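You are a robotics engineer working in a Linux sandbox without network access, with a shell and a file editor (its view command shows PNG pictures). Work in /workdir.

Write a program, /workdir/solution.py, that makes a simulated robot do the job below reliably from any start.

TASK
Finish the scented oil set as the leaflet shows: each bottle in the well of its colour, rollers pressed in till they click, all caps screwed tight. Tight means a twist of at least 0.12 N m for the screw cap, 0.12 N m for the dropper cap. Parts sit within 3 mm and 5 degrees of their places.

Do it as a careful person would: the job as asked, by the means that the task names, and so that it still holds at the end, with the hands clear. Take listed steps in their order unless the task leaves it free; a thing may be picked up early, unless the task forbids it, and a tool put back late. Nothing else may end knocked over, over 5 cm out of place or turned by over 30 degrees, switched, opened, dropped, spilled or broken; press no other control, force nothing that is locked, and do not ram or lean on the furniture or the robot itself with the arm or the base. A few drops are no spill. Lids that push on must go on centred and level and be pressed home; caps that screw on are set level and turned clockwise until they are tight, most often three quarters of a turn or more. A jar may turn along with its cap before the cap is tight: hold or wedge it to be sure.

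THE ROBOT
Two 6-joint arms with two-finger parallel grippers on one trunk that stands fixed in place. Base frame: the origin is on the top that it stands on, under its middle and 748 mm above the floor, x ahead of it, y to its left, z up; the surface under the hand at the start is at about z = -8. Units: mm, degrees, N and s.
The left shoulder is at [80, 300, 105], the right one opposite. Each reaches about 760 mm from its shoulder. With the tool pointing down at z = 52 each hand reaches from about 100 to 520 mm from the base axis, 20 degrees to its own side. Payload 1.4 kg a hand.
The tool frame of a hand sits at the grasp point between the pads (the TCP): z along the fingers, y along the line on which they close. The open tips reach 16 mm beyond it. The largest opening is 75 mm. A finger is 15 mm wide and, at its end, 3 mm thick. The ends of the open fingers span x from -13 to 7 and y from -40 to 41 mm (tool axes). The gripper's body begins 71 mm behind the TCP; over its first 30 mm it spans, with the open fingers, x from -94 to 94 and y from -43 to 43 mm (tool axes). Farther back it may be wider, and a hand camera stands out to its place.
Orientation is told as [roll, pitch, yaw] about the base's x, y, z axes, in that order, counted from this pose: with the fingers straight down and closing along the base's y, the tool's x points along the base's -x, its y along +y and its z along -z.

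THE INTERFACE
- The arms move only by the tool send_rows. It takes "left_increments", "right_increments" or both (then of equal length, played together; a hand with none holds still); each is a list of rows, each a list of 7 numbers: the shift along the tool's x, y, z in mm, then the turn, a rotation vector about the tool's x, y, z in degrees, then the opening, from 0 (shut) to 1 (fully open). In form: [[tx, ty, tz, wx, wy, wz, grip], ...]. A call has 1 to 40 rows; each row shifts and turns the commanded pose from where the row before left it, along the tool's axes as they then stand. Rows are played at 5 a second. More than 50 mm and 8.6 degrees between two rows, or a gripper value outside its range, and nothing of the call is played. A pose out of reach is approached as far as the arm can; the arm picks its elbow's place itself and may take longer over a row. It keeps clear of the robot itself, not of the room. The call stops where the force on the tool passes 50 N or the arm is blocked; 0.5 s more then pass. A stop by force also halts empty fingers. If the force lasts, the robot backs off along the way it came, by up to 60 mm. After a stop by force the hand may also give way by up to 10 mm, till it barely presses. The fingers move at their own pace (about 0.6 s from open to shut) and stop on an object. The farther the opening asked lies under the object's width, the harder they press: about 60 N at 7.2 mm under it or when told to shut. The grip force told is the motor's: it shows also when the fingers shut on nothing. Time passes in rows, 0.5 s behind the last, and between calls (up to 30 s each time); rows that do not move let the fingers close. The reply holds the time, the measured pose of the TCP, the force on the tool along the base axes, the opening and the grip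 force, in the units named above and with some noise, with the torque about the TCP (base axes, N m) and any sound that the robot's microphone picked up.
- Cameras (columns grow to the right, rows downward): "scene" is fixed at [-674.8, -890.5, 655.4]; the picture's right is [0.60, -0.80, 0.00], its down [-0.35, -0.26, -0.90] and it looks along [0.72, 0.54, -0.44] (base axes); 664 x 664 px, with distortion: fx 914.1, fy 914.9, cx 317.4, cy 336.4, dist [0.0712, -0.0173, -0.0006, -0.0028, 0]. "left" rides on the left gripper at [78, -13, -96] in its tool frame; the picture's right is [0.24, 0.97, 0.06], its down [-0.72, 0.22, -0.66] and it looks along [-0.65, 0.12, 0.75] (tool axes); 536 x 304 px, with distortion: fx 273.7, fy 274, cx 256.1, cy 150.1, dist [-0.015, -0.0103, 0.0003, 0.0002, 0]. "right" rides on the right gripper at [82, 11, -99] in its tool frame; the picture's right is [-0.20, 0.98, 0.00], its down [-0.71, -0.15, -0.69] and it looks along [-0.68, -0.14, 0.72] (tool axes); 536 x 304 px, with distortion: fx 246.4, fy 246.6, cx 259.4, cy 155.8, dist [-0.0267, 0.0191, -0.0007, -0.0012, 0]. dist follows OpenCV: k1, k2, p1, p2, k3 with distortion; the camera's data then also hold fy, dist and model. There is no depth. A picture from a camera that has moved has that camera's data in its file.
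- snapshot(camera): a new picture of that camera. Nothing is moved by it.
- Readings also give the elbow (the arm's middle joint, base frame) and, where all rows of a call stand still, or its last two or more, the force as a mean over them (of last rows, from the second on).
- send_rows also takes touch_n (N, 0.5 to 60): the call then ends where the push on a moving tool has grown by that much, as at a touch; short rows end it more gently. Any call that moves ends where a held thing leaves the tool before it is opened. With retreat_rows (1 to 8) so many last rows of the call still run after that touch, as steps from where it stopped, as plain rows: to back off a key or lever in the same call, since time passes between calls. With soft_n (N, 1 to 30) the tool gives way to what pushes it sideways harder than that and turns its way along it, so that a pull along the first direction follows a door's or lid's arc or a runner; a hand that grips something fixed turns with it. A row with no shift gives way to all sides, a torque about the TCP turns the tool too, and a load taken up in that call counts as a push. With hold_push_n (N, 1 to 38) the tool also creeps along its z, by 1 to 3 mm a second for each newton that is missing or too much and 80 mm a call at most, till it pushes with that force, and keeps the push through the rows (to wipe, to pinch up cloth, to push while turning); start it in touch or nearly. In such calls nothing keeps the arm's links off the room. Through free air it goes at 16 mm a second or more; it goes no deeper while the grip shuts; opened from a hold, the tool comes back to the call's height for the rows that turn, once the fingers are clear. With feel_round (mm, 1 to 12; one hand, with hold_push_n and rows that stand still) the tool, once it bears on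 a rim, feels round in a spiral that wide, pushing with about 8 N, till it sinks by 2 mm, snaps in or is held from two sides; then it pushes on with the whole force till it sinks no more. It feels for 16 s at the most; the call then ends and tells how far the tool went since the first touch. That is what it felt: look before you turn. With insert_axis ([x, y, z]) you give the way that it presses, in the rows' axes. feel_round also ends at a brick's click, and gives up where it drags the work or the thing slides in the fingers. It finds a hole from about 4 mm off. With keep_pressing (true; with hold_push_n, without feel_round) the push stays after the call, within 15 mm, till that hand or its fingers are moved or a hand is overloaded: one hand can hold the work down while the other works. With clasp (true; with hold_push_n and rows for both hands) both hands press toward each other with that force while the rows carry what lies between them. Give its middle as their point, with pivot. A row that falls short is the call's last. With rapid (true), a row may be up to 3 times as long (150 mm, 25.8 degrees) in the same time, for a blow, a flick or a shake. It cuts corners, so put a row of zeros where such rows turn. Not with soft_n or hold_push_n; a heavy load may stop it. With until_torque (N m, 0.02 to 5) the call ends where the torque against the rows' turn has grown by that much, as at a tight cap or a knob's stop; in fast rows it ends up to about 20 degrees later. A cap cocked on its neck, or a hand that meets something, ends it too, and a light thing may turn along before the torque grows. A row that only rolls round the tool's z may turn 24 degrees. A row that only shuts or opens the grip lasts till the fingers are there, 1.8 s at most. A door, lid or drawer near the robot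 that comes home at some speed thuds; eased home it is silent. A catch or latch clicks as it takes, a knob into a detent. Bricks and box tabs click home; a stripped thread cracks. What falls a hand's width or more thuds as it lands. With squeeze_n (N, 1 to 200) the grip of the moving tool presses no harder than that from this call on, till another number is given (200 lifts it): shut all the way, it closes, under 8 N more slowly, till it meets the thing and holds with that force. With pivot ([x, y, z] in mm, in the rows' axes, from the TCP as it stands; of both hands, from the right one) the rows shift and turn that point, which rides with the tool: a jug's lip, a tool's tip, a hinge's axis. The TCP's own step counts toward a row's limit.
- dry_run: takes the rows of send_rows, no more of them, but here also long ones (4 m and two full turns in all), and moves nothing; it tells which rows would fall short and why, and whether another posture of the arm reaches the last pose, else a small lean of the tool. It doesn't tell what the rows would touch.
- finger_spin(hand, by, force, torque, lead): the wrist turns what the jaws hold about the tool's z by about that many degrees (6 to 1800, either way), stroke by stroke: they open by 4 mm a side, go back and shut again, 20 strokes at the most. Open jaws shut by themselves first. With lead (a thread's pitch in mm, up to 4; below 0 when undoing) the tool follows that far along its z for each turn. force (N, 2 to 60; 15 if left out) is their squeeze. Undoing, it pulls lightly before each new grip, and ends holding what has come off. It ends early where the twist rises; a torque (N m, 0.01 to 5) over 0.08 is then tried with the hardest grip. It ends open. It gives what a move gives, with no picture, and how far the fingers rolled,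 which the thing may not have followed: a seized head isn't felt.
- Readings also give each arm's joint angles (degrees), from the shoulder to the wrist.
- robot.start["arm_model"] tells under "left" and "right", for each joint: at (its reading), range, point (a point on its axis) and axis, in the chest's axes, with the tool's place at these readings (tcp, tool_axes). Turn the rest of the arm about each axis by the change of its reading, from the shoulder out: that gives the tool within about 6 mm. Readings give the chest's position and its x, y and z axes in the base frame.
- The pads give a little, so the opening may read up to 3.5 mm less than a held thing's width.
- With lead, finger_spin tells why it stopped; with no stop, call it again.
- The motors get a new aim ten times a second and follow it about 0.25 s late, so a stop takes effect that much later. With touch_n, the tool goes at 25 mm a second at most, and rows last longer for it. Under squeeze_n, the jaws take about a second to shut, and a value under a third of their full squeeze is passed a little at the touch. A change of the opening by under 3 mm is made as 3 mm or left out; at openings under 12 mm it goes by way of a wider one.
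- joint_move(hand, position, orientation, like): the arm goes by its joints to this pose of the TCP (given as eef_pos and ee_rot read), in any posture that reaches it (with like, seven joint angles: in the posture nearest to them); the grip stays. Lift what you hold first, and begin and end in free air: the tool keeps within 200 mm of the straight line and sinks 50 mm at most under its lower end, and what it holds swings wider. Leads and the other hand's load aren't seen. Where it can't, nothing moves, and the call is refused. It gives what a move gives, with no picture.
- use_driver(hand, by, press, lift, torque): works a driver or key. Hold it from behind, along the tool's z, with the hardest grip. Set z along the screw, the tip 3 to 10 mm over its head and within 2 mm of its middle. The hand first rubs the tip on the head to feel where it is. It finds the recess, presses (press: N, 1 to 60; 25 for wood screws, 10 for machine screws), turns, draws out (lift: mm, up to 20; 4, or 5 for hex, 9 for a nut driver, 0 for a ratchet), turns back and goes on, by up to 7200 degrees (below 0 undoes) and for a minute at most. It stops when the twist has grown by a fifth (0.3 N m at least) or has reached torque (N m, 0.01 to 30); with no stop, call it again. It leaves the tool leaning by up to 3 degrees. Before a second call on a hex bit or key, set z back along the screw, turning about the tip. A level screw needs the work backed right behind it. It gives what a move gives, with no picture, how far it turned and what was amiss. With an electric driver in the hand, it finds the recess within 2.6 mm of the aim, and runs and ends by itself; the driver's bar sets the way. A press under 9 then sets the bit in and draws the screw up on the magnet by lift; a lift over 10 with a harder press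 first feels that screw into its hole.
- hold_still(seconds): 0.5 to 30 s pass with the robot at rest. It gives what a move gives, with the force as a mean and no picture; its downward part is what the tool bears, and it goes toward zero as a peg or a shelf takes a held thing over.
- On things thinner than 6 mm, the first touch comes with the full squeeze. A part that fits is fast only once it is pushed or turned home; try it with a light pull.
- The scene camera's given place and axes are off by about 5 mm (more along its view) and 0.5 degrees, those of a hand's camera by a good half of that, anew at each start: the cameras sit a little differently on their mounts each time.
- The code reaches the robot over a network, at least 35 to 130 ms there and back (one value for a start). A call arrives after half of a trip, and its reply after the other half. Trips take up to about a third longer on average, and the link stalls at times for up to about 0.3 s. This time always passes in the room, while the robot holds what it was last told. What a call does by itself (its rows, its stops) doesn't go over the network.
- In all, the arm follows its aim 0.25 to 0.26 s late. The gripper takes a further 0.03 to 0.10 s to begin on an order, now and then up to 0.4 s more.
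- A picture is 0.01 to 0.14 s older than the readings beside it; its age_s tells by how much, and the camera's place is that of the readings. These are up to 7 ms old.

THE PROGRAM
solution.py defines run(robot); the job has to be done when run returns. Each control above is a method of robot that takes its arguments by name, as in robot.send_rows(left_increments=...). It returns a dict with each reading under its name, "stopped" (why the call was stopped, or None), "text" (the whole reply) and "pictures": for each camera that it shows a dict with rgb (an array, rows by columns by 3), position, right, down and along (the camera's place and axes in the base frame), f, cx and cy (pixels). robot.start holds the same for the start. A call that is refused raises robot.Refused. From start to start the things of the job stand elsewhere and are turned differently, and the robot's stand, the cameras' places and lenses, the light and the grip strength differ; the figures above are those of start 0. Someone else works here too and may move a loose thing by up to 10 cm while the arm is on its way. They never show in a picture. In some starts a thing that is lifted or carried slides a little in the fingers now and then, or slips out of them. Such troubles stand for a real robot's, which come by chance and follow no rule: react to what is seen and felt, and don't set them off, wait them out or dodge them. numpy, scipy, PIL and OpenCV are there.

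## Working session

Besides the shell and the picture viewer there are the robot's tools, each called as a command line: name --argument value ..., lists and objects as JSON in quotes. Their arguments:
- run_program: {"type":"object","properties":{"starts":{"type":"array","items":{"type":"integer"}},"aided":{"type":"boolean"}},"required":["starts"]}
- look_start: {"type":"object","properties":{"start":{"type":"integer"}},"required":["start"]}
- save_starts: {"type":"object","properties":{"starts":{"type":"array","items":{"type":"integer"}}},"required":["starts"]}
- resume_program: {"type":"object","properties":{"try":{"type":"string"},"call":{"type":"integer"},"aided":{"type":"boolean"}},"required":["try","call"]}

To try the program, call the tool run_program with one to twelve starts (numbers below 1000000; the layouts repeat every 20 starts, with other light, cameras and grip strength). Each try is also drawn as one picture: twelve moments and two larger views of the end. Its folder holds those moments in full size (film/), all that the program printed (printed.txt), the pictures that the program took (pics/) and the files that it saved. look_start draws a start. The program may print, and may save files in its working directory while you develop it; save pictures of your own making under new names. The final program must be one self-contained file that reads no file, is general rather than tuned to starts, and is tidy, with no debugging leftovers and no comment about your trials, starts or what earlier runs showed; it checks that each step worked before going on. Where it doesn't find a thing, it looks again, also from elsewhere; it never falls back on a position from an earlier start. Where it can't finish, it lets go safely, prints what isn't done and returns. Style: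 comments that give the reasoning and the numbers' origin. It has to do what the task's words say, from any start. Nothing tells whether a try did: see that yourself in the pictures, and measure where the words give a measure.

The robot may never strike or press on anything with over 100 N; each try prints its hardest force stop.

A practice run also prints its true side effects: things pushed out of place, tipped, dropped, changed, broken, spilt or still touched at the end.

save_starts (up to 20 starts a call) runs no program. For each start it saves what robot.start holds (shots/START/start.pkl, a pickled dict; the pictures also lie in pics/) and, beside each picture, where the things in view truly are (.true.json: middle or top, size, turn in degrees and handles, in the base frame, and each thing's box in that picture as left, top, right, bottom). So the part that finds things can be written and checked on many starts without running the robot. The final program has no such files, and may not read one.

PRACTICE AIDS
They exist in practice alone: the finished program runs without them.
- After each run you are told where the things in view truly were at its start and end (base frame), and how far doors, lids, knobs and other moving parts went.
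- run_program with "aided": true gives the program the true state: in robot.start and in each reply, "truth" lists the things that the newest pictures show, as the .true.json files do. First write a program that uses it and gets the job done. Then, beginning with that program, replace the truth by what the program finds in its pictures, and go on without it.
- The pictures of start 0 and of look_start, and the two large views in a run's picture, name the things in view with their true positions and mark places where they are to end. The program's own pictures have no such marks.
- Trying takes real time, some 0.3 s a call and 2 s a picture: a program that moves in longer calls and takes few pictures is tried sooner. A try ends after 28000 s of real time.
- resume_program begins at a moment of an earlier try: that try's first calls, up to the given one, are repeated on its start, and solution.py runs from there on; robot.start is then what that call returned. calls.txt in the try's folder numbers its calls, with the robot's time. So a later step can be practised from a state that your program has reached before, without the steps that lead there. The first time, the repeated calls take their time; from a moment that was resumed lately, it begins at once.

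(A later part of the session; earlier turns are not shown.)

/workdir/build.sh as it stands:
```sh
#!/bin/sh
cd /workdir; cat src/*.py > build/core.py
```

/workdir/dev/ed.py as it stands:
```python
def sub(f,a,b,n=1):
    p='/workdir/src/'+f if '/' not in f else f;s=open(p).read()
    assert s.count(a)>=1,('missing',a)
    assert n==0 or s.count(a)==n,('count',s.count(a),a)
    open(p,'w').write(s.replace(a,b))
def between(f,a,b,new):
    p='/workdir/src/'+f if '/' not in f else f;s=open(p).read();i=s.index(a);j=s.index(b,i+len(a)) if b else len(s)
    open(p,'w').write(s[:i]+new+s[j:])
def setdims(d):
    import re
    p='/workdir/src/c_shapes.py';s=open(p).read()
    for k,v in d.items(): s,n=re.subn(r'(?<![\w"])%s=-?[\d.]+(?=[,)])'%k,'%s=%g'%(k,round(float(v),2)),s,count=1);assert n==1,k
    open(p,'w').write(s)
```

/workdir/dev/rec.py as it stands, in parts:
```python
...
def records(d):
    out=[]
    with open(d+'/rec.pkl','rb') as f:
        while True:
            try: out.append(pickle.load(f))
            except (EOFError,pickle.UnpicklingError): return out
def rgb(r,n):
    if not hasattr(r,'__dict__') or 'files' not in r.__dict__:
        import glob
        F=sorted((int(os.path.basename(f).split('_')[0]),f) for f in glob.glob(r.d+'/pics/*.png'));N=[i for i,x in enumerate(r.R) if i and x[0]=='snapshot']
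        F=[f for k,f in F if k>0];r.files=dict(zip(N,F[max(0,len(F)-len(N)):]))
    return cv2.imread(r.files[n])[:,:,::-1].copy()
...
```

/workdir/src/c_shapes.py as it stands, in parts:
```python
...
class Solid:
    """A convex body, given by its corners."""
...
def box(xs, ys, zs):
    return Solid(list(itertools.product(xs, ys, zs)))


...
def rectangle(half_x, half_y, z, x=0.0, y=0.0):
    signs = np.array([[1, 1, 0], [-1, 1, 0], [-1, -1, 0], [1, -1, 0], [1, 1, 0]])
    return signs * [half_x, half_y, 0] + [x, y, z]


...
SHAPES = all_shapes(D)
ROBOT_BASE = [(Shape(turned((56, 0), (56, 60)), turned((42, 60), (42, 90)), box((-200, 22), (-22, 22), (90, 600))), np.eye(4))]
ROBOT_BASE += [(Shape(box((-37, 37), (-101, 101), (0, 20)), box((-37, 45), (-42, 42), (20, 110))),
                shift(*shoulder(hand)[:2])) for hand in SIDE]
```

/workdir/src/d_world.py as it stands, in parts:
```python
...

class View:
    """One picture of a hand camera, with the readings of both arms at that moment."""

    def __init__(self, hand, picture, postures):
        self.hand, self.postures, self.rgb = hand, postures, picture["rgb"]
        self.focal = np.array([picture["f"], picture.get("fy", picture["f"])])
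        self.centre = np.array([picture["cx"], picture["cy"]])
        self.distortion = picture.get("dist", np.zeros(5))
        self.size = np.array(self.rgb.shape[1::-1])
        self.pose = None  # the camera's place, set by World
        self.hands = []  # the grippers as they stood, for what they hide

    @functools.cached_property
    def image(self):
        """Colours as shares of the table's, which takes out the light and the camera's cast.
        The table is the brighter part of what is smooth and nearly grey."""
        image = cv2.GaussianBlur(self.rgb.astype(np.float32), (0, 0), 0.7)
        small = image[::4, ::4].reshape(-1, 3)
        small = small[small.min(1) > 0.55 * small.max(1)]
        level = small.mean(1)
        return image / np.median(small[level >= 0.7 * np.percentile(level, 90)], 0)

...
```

View /workdir/tmp/m.png

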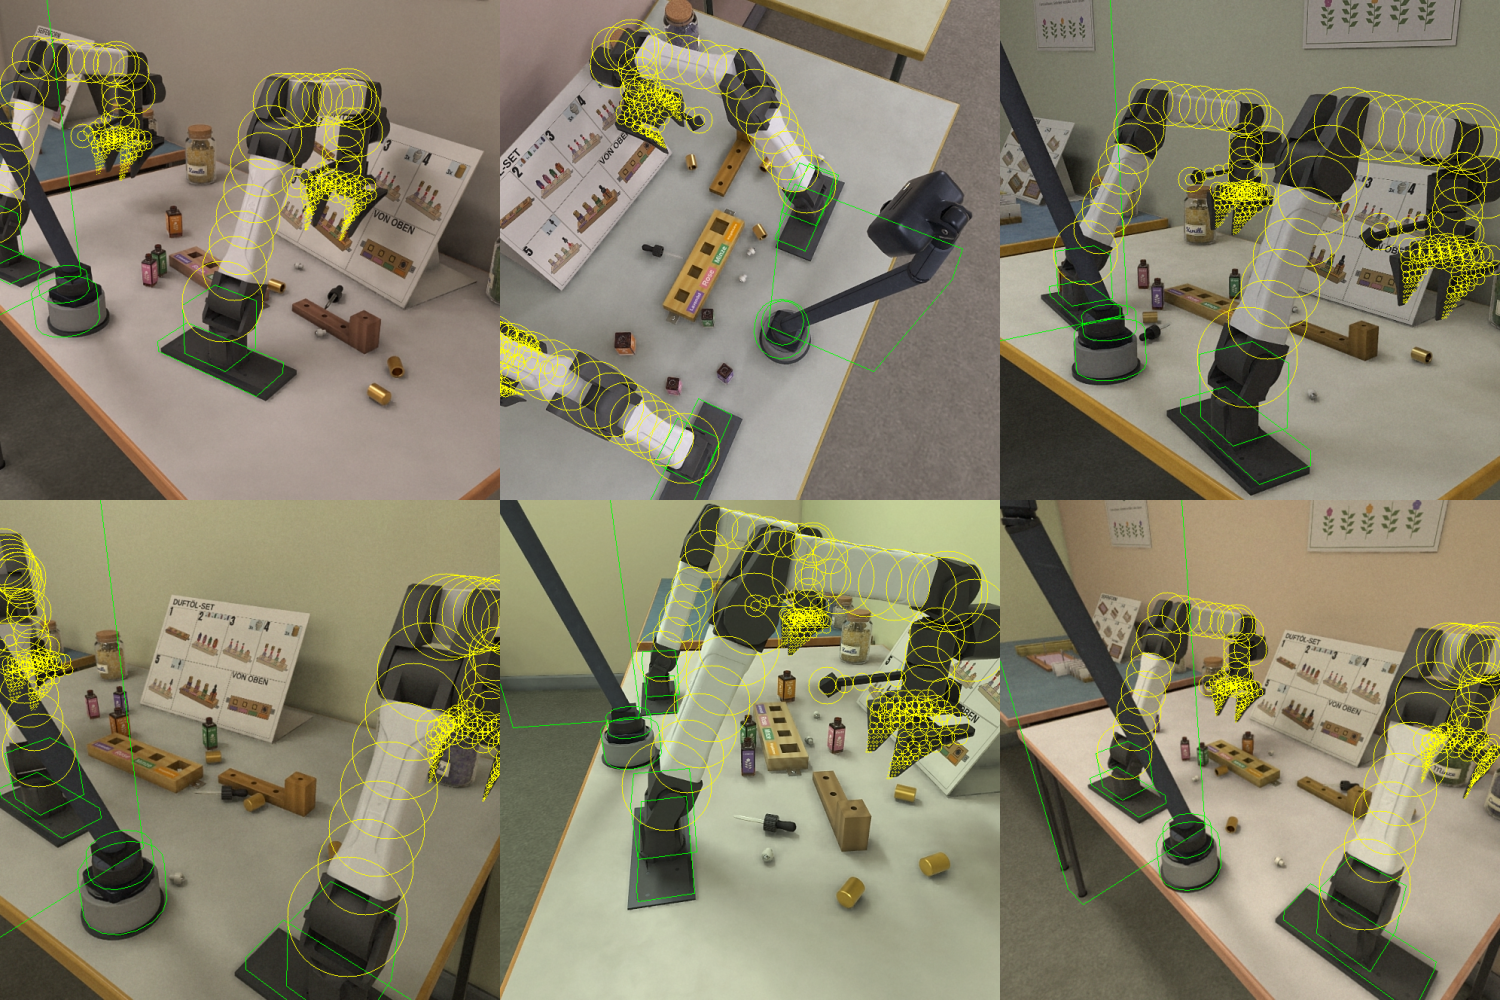

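```bash
cd /workdir; python3 - <<'E'
import sys;sys.path.insert(0,'dev')
from ed import *
sub('c_shapes.py','box((-200, 22), (-22, 22), (90, 600))','Solid(np.vstack([rectangle(24, 22, 90), rectangle(24, 22, 600, -220)]))')
sub('c_shapes.py','box((-37, 37), (-101, 101), (0, 20))','box((-44, 44), (-114, 114), (0, 15))')
E
./build.sh
```

```text
(no output)
```

run_program --starts '[0,1,2,3,4,5,6,7,8,9]' --aided true

```text
start 0: the program ran to its end; ended at 157 s after 115 calls; force stops 0; side effects: none; picture: runs/011_start0/film.png
truly, at the start (base frame, mm): lavender oil bottle middle [445.0, -69.0, 25.0], turned -160.0 degrees; rose oil bottle middle [180.0, -6.0, 25.0], turned -168.0 degrees; mint oil bottle middle [222.0, 9.0, 25.0], turned -88.0 degrees; marigold oil bottle middle [388.0, 117.0, 27.0], turned -35.0 degrees; screw cap middle [122.0, -543.0, 3.0], turned 76.0 degrees; roller insert middle [416.0, -208.0, -1.0], turned -83.0 degrees; screw cap middle [310.0, -224.0, 3.0], turned -91.0 degrees; roller insert middle [221.0, -379.0, -1.0], turned -42.0 degrees; screw cap middle [203.0, -531.0, 3.0], turned -143.0 degrees; dropper cap middle [335.0, -338.0, 4.0], turned -168.0 degrees; leaflet middle [561.0, -281.0, 133.0], turned -109.0 degrees; camomile jar middle [712.0, 309.0, 67.0], turned -70.0 degrees; mint jar middle [559.0, -597.0, 67.0], turned -170.0 degrees
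truly, at the end (base frame, mm): lavender oil bottle middle [445.0, -69.0, 25.0], turned -160.0 degrees; rose oil bottle middle [180.0, -6.0, 25.0], turned -168.0 degrees; mint oil bottle middle [222.0, 9.0, 25.0], turned -88.0 degrees; marigold oil bottle middle [388.0, 117.0, 27.0], turned -35.0 degrees; screw cap middle [122.0, -543.0, 3.0], turned 76.0 degrees; roller insert middle [416.0, -208.0, -1.0], turned -83.0 degrees; screw cap middle [310.0, -224.0, 3.0], turned -91.0 degrees; roller insert middle [221.0, -379.0, -1.0], turned -42.0 degrees; screw cap middle [203.0, -531.0, 3.0], turned -143.0 degrees; dropper cap middle [335.0, -338.0, 4.0], turned -168.0 degrees; lavender jar middle [423.0, -712.0, 62.0], turned -133.0 degrees; leaflet middle [561.0, -281.0, 133.0], turned -109.0 degrees; mint jar middle [559.0, -597.0, 67.0], turned -170.0 degrees
109 103 115 0.974

start 1: the program ran to its end; ended at 161 s after 115 calls; force stops 0; side effects: none; picture: runs/011_start1/film.png
truly, at the start (base frame, mm): lavender oil bottle middle [395.0, 20.0, 26.0], turned -30.0 degrees; rose oil bottle middle [107.0, 36.0, 26.0], turned -64.0 degrees; mint oil bottle middle [203.0, 186.0, 26.0], turned 46.0 degrees; marigold oil bottle middle [219.0, 346.0, 28.0], turned 151.0 degrees; roller insert middle [298.0, -158.0, -1.0], turned 56.0 degrees; screw cap middle [25.0, -172.0, 3.0], turned -101.0 degrees; roller insert middle [153.0, 35.0, -1.0], turned 47.0 degrees; screw cap middle [270.0, -230.0, 3.0], turned -120.0 degrees; roller insert middle [390.0, -262.0, -1.0], turned -117.0 degrees; screw cap middle [403.0, -79.0, 3.0], turned 57.0 degrees; dropper cap middle [204.0, -115.0, 4.0], turned -150.0 degrees; mint jar middle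 [650.0, -415.0, 62.0], turned -107.0 degrees; leaflet middle [581.0, -50.0, 133.0], turned -98.0 degrees; camomile jar middle [681.0, 474.0, 62.0], turned -30.0 degrees; lavender jar middle [676.0, -553.0, 54.0], turned -94.0 degrees
truly, at the end (base frame, mm): lavender oil bottle middle [395.0, 20.0, 26.0], turned -30.0 degrees; rose oil bottle middle [107.0, 36.0, 26.0], turned -64.0 degrees; mint oil bottle middle [203.0, 186.0, 26.0], turned 46.0 degrees; marigold oil bottle middle [219.0, 346.0, 28.0], turned 151.0 degrees; roller insert middle [298.0, -158.0, -1.0], turned 56.0 degrees; screw cap middle [25.0, -172.0, 3.0], turned -101.0 degrees; roller insert middle [153.0, 35.0, -1.0], turned 47.0 degrees; screw cap middle [270.0, -230.0, 3.0], turned -120.0 degrees; roller insert middle [390.0, -262.0, -1.0], turned -117.0 degrees; screw cap middle [403.0, -79.0, 3.0], turned 57.0 degrees; dropper cap middle [204.0, -115.0, 4.0], turned -150.0 degrees; leaflet middle [581.0, -50.0, 133.0], turned -98.0 degrees
110 102 115 1.019

start 2: the program did not end by itself; ended at 126 s after 99 calls; force stops 0; side effects: none; picture: runs/011_start2/film.png
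truly, at the start (base frame, mm): lavender oil bottle middle [334.0, 563.0, 26.0], turned -44.0 degrees; rose oil bottle middle [277.0, 344.0, 26.0], turned 138.0 degrees; mint oil bottle middle [286.0, 281.0, 26.0], turned -166.0 degrees; marigold oil bottle middle [415.0, 230.0, 28.0], turned -53.0 degrees; roller insert middle [121.0, -115.0, -1.0], turned -95.0 degrees; screw cap middle [283.0, 207.0, 3.0], turned 170.0 degrees; roller insert middle [456.0, 177.0, -1.0], turned 8.0 degrees; roller insert middle [214.0, 231.0, -1.0], turned 175.0 degrees; screw cap middle [432.0, -232.0, 3.0], turned -9.0 degrees; dropper cap middle [427.0, -69.0, 6.0], turned 24.0 degrees; lavender jar middle [594.0, -385.0, 58.0], turned -111.0 degrees; mint jar middle [665.0, -238.0, 65.0], turned -88.0 degrees; leaflet middle [687.0, 166.0, 136.0], turned -98.0 degrees
truly, at the end (base frame, mm): lavender oil bottle middle [334.0, 563.0, 26.0], turned -44.0 degrees; rose oil bottle middle [277.0, 344.0, 26.0], turned 138.0 degrees; mint oil bottle middle [286.0, 281.0, 26.0], turned -166.0 degrees; marigold oil bottle middle [415.0, 230.0, 28.0], turned -53.0 degrees; screw cap middle [283.0, 207.0, 3.0], turned 170.0 degrees; roller insert middle [456.0, 177.0, -1.0], turned 8.0 degrees; screw cap middle [137.0, 27.0, 3.0], turned -146.0 degrees; roller insert middle [214.0, 231.0, -1.0], turned 175.0 degrees; screw cap middle [432.0, -232.0, 3.0], turned -9.0 degrees; dropper cap middle [427.0, -69.0, 6.0], turned 24.0 degrees; leaflet middle [687.0, 166.0, 136.0], turned -98.0 degrees

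start 3: the program ran to its end; ended at 170 s after 115 calls; force stops 0; side effects: none; picture: runs/011_start3/film.png
truly, at the start (base frame, mm): lavender oil bottle middle [404.0, 75.0, 30.0], turned -34.0 degrees; rose oil bottle middle [507.0, 371.0, 30.0], turned -45.0 degrees; mint oil bottle middle [284.0, 151.0, 30.0], turned -83.0 degrees; marigold oil bottle middle [195.0, 109.0, 32.0], turned -91.0 degrees; roller insert middle [431.0, -180.0, 4.0], turned 157.0 degrees; screw cap middle [422.0, -70.0, 8.0], turned -55.0 degrees; roller insert middle [513.0, 9.0, 4.0], turned 23.0 degrees; screw cap middle [233.0, -187.0, 8.0], turned -13.0 degrees; roller insert middle [252.0, 108.0, 4.0], turned -117.0 degrees; screw cap middle [231.0, 46.0, 8.0], turned 73.0 degrees; dropper cap middle [337.0, -124.0, 9.0], turned 139.0 degrees; mint jar middle [686.0, -288.0, 68.0], turned -154.0 degrees; lavender jar middle [642.0, -456.0, 60.0], turned -39.0 degrees; leaflet middle [649.0, 26.0, 128.0], turned -89.0 degrees
truly, at the end (base frame, mm): lavender oil bottle middle [404.0, 75.0, 30.0], turned -34.0 degrees; rose oil bottle middle [507.0, 371.0, 30.0], turned -45.0 degrees; mint oil bottle middle [284.0, 151.0, 30.0], turned -83.0 degrees; marigold oil bottle middle [195.0, 109.0, 32.0], turned -91.0 degrees; roller insert middle [431.0, -180.0, 4.0], turned 157.0 degrees; screw cap middle [422.0, -70.0, 8.0], turned -55.0 degrees; roller insert middle [513.0, 9.0, 4.0], turned 23.0 degrees; screw cap middle [233.0, -187.0, 8.0], turned -13.0 degrees; roller insert middle [252.0, 108.0, 4.0], turned -117.0 degrees; screw cap middle [231.0, 46.0, 8.0], turned 73.0 degrees; dropper cap middle [337.0, -124.0, 9.0], turned 139.0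 degrees; lavender jar middle [642.0, -456.0, 60.0], turned -39.0 degrees; leaflet middle [649.0, 26.0, 128.0], turned -89.0 degrees
114 106 115 0.968

start 4: the program ran to its end; ended at 181 s after 115 calls; force stops 0; side effects: none; picture: runs/011_start4/film.png
truly, at the start (base frame, mm): lavender oil bottle middle [437.0, 23.0, 31.0], turned 21.0 degrees; rose oil bottle middle [342.0, 124.0, 31.0], turned 13.0 degrees; mint oil bottle middle [158.0, -18.0, 31.0], turned -41.0 degrees; marigold oil bottle middle [252.0, 286.0, 33.0], turned -78.0 degrees; roller insert middle [239.0, -41.0, 4.0], turned 31.0 degrees; screw cap middle [401.0, -280.0, 8.0], turned 154.0 degrees; roller insert middle [348.0, -115.0, 4.0], turned -98.0 degrees; screw cap middle [344.0, -206.0, 8.0], turned -59.0 degrees; roller insert middle [424.0, -212.0, 4.0], turned -165.0 degrees; screw cap middle [433.0, -144.0, 8.0], turned 144.0 degrees; dropper cap middle [401.0, -470.0, 9.0], turned -157.0 degrees; leaflet middle [598.0, -114.0, 119.0], turned -103.0 degrees; mint jar middle [630.0, -487.0, 72.0], turned -48.0 degrees; camomile jar middle [693.0, 372.0, 72.0], turned -21.0 degrees; lavender jar middle [574.0, -637.0, 63.0], turned -45.0 degrees
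truly, at the end (base frame, mm): lavender oil bottle middle [437.0, 23.0, 31.0], turned 21.0 degrees; rose oil bottle middle [342.0, 124.0, 31.0], turned 13.0 degrees; mint oil bottle middle [158.0, -18.0, 31.0], turned -41.0 degrees; marigold oil bottle middle [252.0, 286.0, 33.0], turned -78.0 degrees; roller insert middle [239.0, -41.0, 4.0], turned 31.0 degrees; screw cap middle [401.0, -280.0, 8.0], turned 154.0 degrees; roller insert middle [348.0, -115.0, 4.0], turned -98.0 degrees; screw cap middle [344.0, -206.0, 8.0], turned -59.0 degrees; roller insert middle [424.0, -212.0, 4.0], turned -165.0 degrees; screw cap middle [433.0, -144.0, 8.0], turned 144.0 degrees; dropper cap middle [401.0, -470.0, 9.0], turned -157.0 degrees; leaflet middle [598.0, -114.0, 119.0], turned -103.0 degrees; lavender jar middle [574.0, -637.0, 63.0], turned -45.0 degrees; mint jar middle [630.0, -487.0, 72.0], turned -48.0 degrees
118 112 115 1.02

start 5: the program ran to its end; ended at 158 s after 115 calls; force stops 0; side effects: none; picture: runs/011_start5/film.png
truly, at the start (base frame, mm): lavender oil bottle middle [82.0, 125.0, 29.0], turned 166.0 degrees; rose oil bottle middle [167.0, 189.0, 29.0], turned -163.0 degrees; mint oil bottle middle [166.0, 32.0, 29.0], turned -67.0 degrees; marigold oil bottle middle [299.0, 151.0, 31.0], turned 115.0 degrees; roller insert middle [147.0, -155.0, 2.0], turned 68.0 degrees; screw cap middle [148.0, -206.0, 6.0], turned -37.0 degrees; roller insert middle [92.0, -447.0, 2.0], turned -30.0 degrees; screw cap middle [204.0, -377.0, 6.0], turned -100.0 degrees; roller insert middle [138.0, -87.0, 2.0], turned -105.0 degrees; screw cap middle [372.0, -311.0, 6.0], turned -54.0 degrees; dropper cap middle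 [328.0, -72.0, 7.0], turned 7.0 degrees; camomile jar middle [568.0, 393.0, 71.0], turned -110.0 degrees; leaflet middle [554.0, -126.0, 127.0], turned -99.0 degrees; mint jar middle [606.0, -473.0, 71.0], turned -70.0 degrees; lavender jar middle [544.0, -624.0, 60.0], turned -46.0 degrees
truly, at the end (base frame, mm): lavender oil bottle middle [82.0, 125.0, 29.0], turned 166.0 degrees; rose oil bottle middle [167.0, 189.0, 29.0], turned -163.0 degrees; mint oil bottle middle [166.0, 32.0, 29.0], turned -67.0 degrees; marigold oil bottle middle [299.0, 151.0, 31.0], turned 115.0 degrees; roller insert middle [147.0, -155.0, 2.0], turned 68.0 degrees; screw cap middle [148.0, -206.0, 6.0], turned -37.0 degrees; roller insert middle [92.0, -447.0, 2.0], turned -30.0 degrees; screw cap middle [204.0, -377.0, 6.0], turned -100.0 degrees; roller insert middle [138.0, -87.0, 2.0], turned -105.0 degrees; screw cap middle [372.0, -311.0, 6.0], turned -54.0 degrees; dropper cap middle [328.0, -72.0, 7.0], turned 7.0 degrees; lavender jar middle [544.0, -624.0, 60.0], turned -46.0 degrees; mint jar middle [606.0, -473.0, 71.0], turned -70.0 degrees; leaflet middle [554.0, -126.0, 127.0], turned -99.0 degrees
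108 100 115 1.022

start 6: the program did not end by itself; ended at 128 s after 101 calls; force stops 0; side effects: none; picture: runs/011_start6/film.png
truly, at the start (base frame, mm): rose oil bottle middle [109.0, -16.0, 27.0], turned 26.0 degrees; mint oil bottle middle [101.0, 120.0, 27.0], turned -153.0 degrees; marigold oil bottle middle [356.0, -22.0, 29.0], turned -154.0 degrees; screw cap middle [187.0, -136.0, 5.0], turned 110.0 degrees; roller insert middle [230.0, -399.0, 0.0], turned -70.0 degrees; screw cap middle [229.0, -317.0, 5.0], turned -154.0 degrees; roller insert middle [328.0, -203.0, 0.0], turned -51.0 degrees; screw cap middle [335.0, -137.0, 5.0], turned -34.0 degrees; dropper cap middle [220.0, -185.0, 6.0], turned -99.0 degrees; leaflet middle [547.0, -174.0, 133.0], turned -89.0 degrees; camomile jar middle [656.0, 333.0, 70.0], turned -38.0 degrees; mint jar middle [618.0, -542.0, 70.0], turned -126.0 degrees
truly, at the end (base frame, mm): rose oil bottle middle [109.0, -16.0, 27.0], turned 26.0 degrees; mint oil bottle middle [101.0, 120.0, 27.0], turned -153.0 degrees; marigold oil bottle middle [356.0, -22.0, 29.0], turned -154.0 degrees; roller insert middle [282.0, -108.0, 10.0], turned 52.0 degrees; screw cap middle [187.0, -136.0, 5.0], turned 110.0 degrees; roller insert middle [230.0, -399.0, 0.0], turned -70.0 degrees; screw cap middle [229.0, -317.0, 5.0], turned -154.0 degrees; roller insert middle [328.0, -203.0, 0.0], turned -51.0 degrees; screw cap middle [335.0, -137.0, 5.0], turned -34.0 degrees; dropper cap middle [220.0, -185.0, 6.0], turned -99.0 degrees; leaflet middle [547.0, -174.0, 133.0], turned -89.0 degrees; mint jar middle [618.0, -542.0, 70.0], turned -126.0 degrees

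start 7: the program ran to its end; ended at 166 s after 115 calls; force stops 0; side effects: none; picture: runs/011_start7/film.png
truly, at the start (base frame, mm): lavender oil bottle middle [201.0, 226.0, 24.0], turned 56.0 degrees; rose oil bottle middle [234.0, 368.0, 24.0], turned 57.0 degrees; mint oil bottle middle [372.0, 203.0, 24.0], turned -36.0 degrees; marigold oil bottle middle [77.0, 425.0, 25.0], turned -99.0 degrees; screw cap middle [153.0, 161.0, 2.0], turned 155.0 degrees; roller insert middle [226.0, -253.0, -1.0], turned 71.0 degrees; roller insert middle [428.0, 65.0, -1.0], turned -92.0 degrees; screw cap middle [471.0, -238.0, 2.0], turned 98.0 degrees; dropper cap middle [132.0, 90.0, 3.0], turned -158.0 degrees; leaflet middle [623.0, 119.0, 131.0], turned -78.0 degrees; lavender jar middle [673.0, -317.0, 53.0], turned -35.0 degrees; mint jar middle [754.0, -205.0, 68.0], turned -59.0 degrees; camomile jar middle [550.0, 680.0, 68.0], turned -52.0 degrees
truly, at the end (base frame, mm): lavender oil bottle middle [201.0, 226.0, 24.0], turned 56.0 degrees; rose oil bottle middle [234.0, 368.0, 24.0], turned 57.0 degrees; mint oil bottle middle [372.0, 203.0, 24.0], turned -36.0 degrees; marigold oil bottle middle [77.0, 425.0, 25.0], turned -99.0 degrees; roller insert middle [353.0, 89.0, -1.0], turned -78.0 degrees; screw cap middle [153.0, 161.0, 2.0], turned 155.0 degrees; roller insert middle [226.0, -253.0, -1.0], turned 71.0 degrees; screw cap middle [258.0, -5.0, 2.0], turned -134.0 degrees; roller insert middle [428.0, 65.0, -1.0], turned -92.0 degrees; screw cap middle [471.0, -238.0, 2.0], turned 98.0 degrees; dropper cap middle [132.0, 90.0, 3.0], turned -158.0 degrees; leaflet middle [623.0, 119.0, 131.0], turned -78.0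 degrees
114 106 115 0.946

start 8: the program ran to its end; ended at 165 s after 115 calls; force stops 0; side effects: none; picture: runs/011_start8/film.png
truly, at the start (base frame, mm): lavender oil bottle middle [345.0, 114.0, 31.0], turned 124.0 degrees; rose oil bottle middle [223.0, 205.0, 31.0], turned 55.0 degrees; marigold oil bottle middle [340.0, 265.0, 33.0], turned 150.0 degrees; roller insert middle [354.0, 182.0, 6.0], turned -43.0 degrees; screw cap middle [518.0, -331.0, 10.0], turned -165.0 degrees; roller insert middle [388.0, -46.0, 6.0], turned -54.0 degrees; screw cap middle [430.0, -168.0, 10.0], turned -44.0 degrees; roller insert middle [401.0, -82.0, 6.0], turned -62.0 degrees; screw cap middle [479.0, -286.0, 10.0], turned 71.0 degrees; dropper cap middle [233.0, -318.0, 11.0], turned 120.0 degrees; leaflet middle [582.0, 49.0, 140.0], turned -80.0 degrees; camomile jar middle [525.0, 570.0, 73.0], turned -6.0 degrees; mint jar middle [716.0, -278.0, 73.0], turned -98.0 degrees; lavender jar middle [711.0, -460.0, 69.0], turned -13.0 degrees
truly, at the end (base frame, mm): lavender oil bottle middle [345.0, 114.0, 31.0], turned 124.0 degrees; rose oil bottle middle [223.0, 205.0, 31.0], turned 55.0 degrees; mint oil bottle middle [219.0, -15.0, 31.0], turned -128.0 degrees; marigold oil bottle middle [340.0, 265.0, 33.0], turned 150.0 degrees; roller insert middle [354.0, 182.0, 6.0], turned -43.0 degrees; screw cap middle [518.0, -331.0, 10.0], turned -165.0 degrees; roller insert middle [388.0, -46.0, 6.0], turned -54.0 degrees; screw cap middle [430.0, -168.0, 10.0], turned -44.0 degrees; roller insert middle [401.0, -82.0, 6.0], turned -62.0 degrees; screw cap middle [479.0, -286.0, 10.0], turned 71.0 degrees; dropper cap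 middle [233.0, -318.0, 11.0], turned 120.0 degrees; leaflet middle [582.0, 49.0, 140.0], turned -80.0 degrees
109 102 115 0.937

start 9: the program ran to its end; ended at 170 s after 115 calls; force stops 0; side effects: none; picture: runs/011_start9/film.png
truly, at the start (base frame, mm): lavender oil bottle middle [489.0, 178.0, 35.0], turned -43.0 degrees; rose oil bottle middle [351.0, 298.0, 35.0], turned -166.0 degrees; mint oil bottle middle [474.0, 133.0, 35.0], turned 86.0 degrees; marigold oil bottle middle [621.0, 331.0, 38.0], turned -131.0 degrees; roller insert middle [358.0, -88.0, 8.0], turned -31.0 degrees; screw cap middle [397.0, 3.0, 12.0], turned -20.0 degrees; roller insert middle [182.0, 20.0, 8.0], turned -58.0 degrees; screw cap middle [255.0, 102.0, 12.0], turned -122.0 degrees; roller insert middle [400.0, 82.0, 8.0], turned -58.0 degrees; screw cap middle [123.0, -75.0, 12.0], turned -4.0 degrees; dropper cap middle [387.0, -293.0, 13.0], turned -128.0 degrees; mint jar middle [604.0, -403.0, 76.0], turned -153.0 degrees; lavender jar middle [620.0, -561.0, 67.0], turned -138.0 degrees; leaflet middle [655.0, -22.0, 141.0], turned -95.0 degrees
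truly, at the end (base frame, mm): lavender oil bottle middle [489.0, 178.0, 35.0], turned -43.0 degrees; rose oil bottle middle [351.0, 298.0, 35.0], turned -166.0 degrees; mint oil bottle middle [474.0, 133.0, 35.0], turned 86.0 degrees; marigold oil bottle middle [621.0, 331.0, 38.0], turned -131.0 degrees; roller insert middle [358.0, -88.0, 8.0], turned -31.0 degrees; screw cap middle [397.0, 3.0, 12.0], turned -20.0 degrees; roller insert middle [182.0, 20.0, 8.0], turned -58.0 degrees; screw cap middle [255.0, 102.0, 12.0], turned -122.0 degrees; roller insert middle [400.0, 82.0, 8.0], turned -58.0 degrees; screw cap middle [123.0, -75.0, 12.0], turned -4.0 degrees; dropper cap middle [387.0, -293.0, 13.0], turned -128.0 degrees; leaflet middle [655.0, -22.0, 141.0], turned -95.0 degrees; mint jar middle [604.0, -403.0, 76.0], turned -153.0 degrees; lavender jar middle [620.0, -561.0, 67.0], turned -138.0 degrees
115 107 115 1.05
```

```bash
cd /workdir; dmesg 2>/dev/null | grep -i -E "oom|killed" | tail -3 | cut -c1-200; python3 - <<'E'
import sys;sys.path.insert(0,'dev')
from ed import *
sub('d_world.py','    @functools.cached_property\n','    @kept_awhile\n',0)
sub('d_world.py','class View:','''def kept_awhile(method):
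    """A property that is stored for the last few pictures only, as it takes megabytes."""
    return property(functools.lru_cache(5)(method))


class View:''')
from rec import *
R=records('runs/011_start6')
print([t for r in R[1:] if r[0]=='snapshot' for t in r[2]['truth'] if abs(t['centre'][0]-282)<3][:1])
E
./build.sh
```

```text
[{'name': 'roller insert', 'centre': [282.0, -108.0, 10.0], 'size': [15.0, 15.0, 21.0], 'yaw': 52.0, 'tilt': 0, 'foot_top_z': [-1.0, 20.0]}]
```

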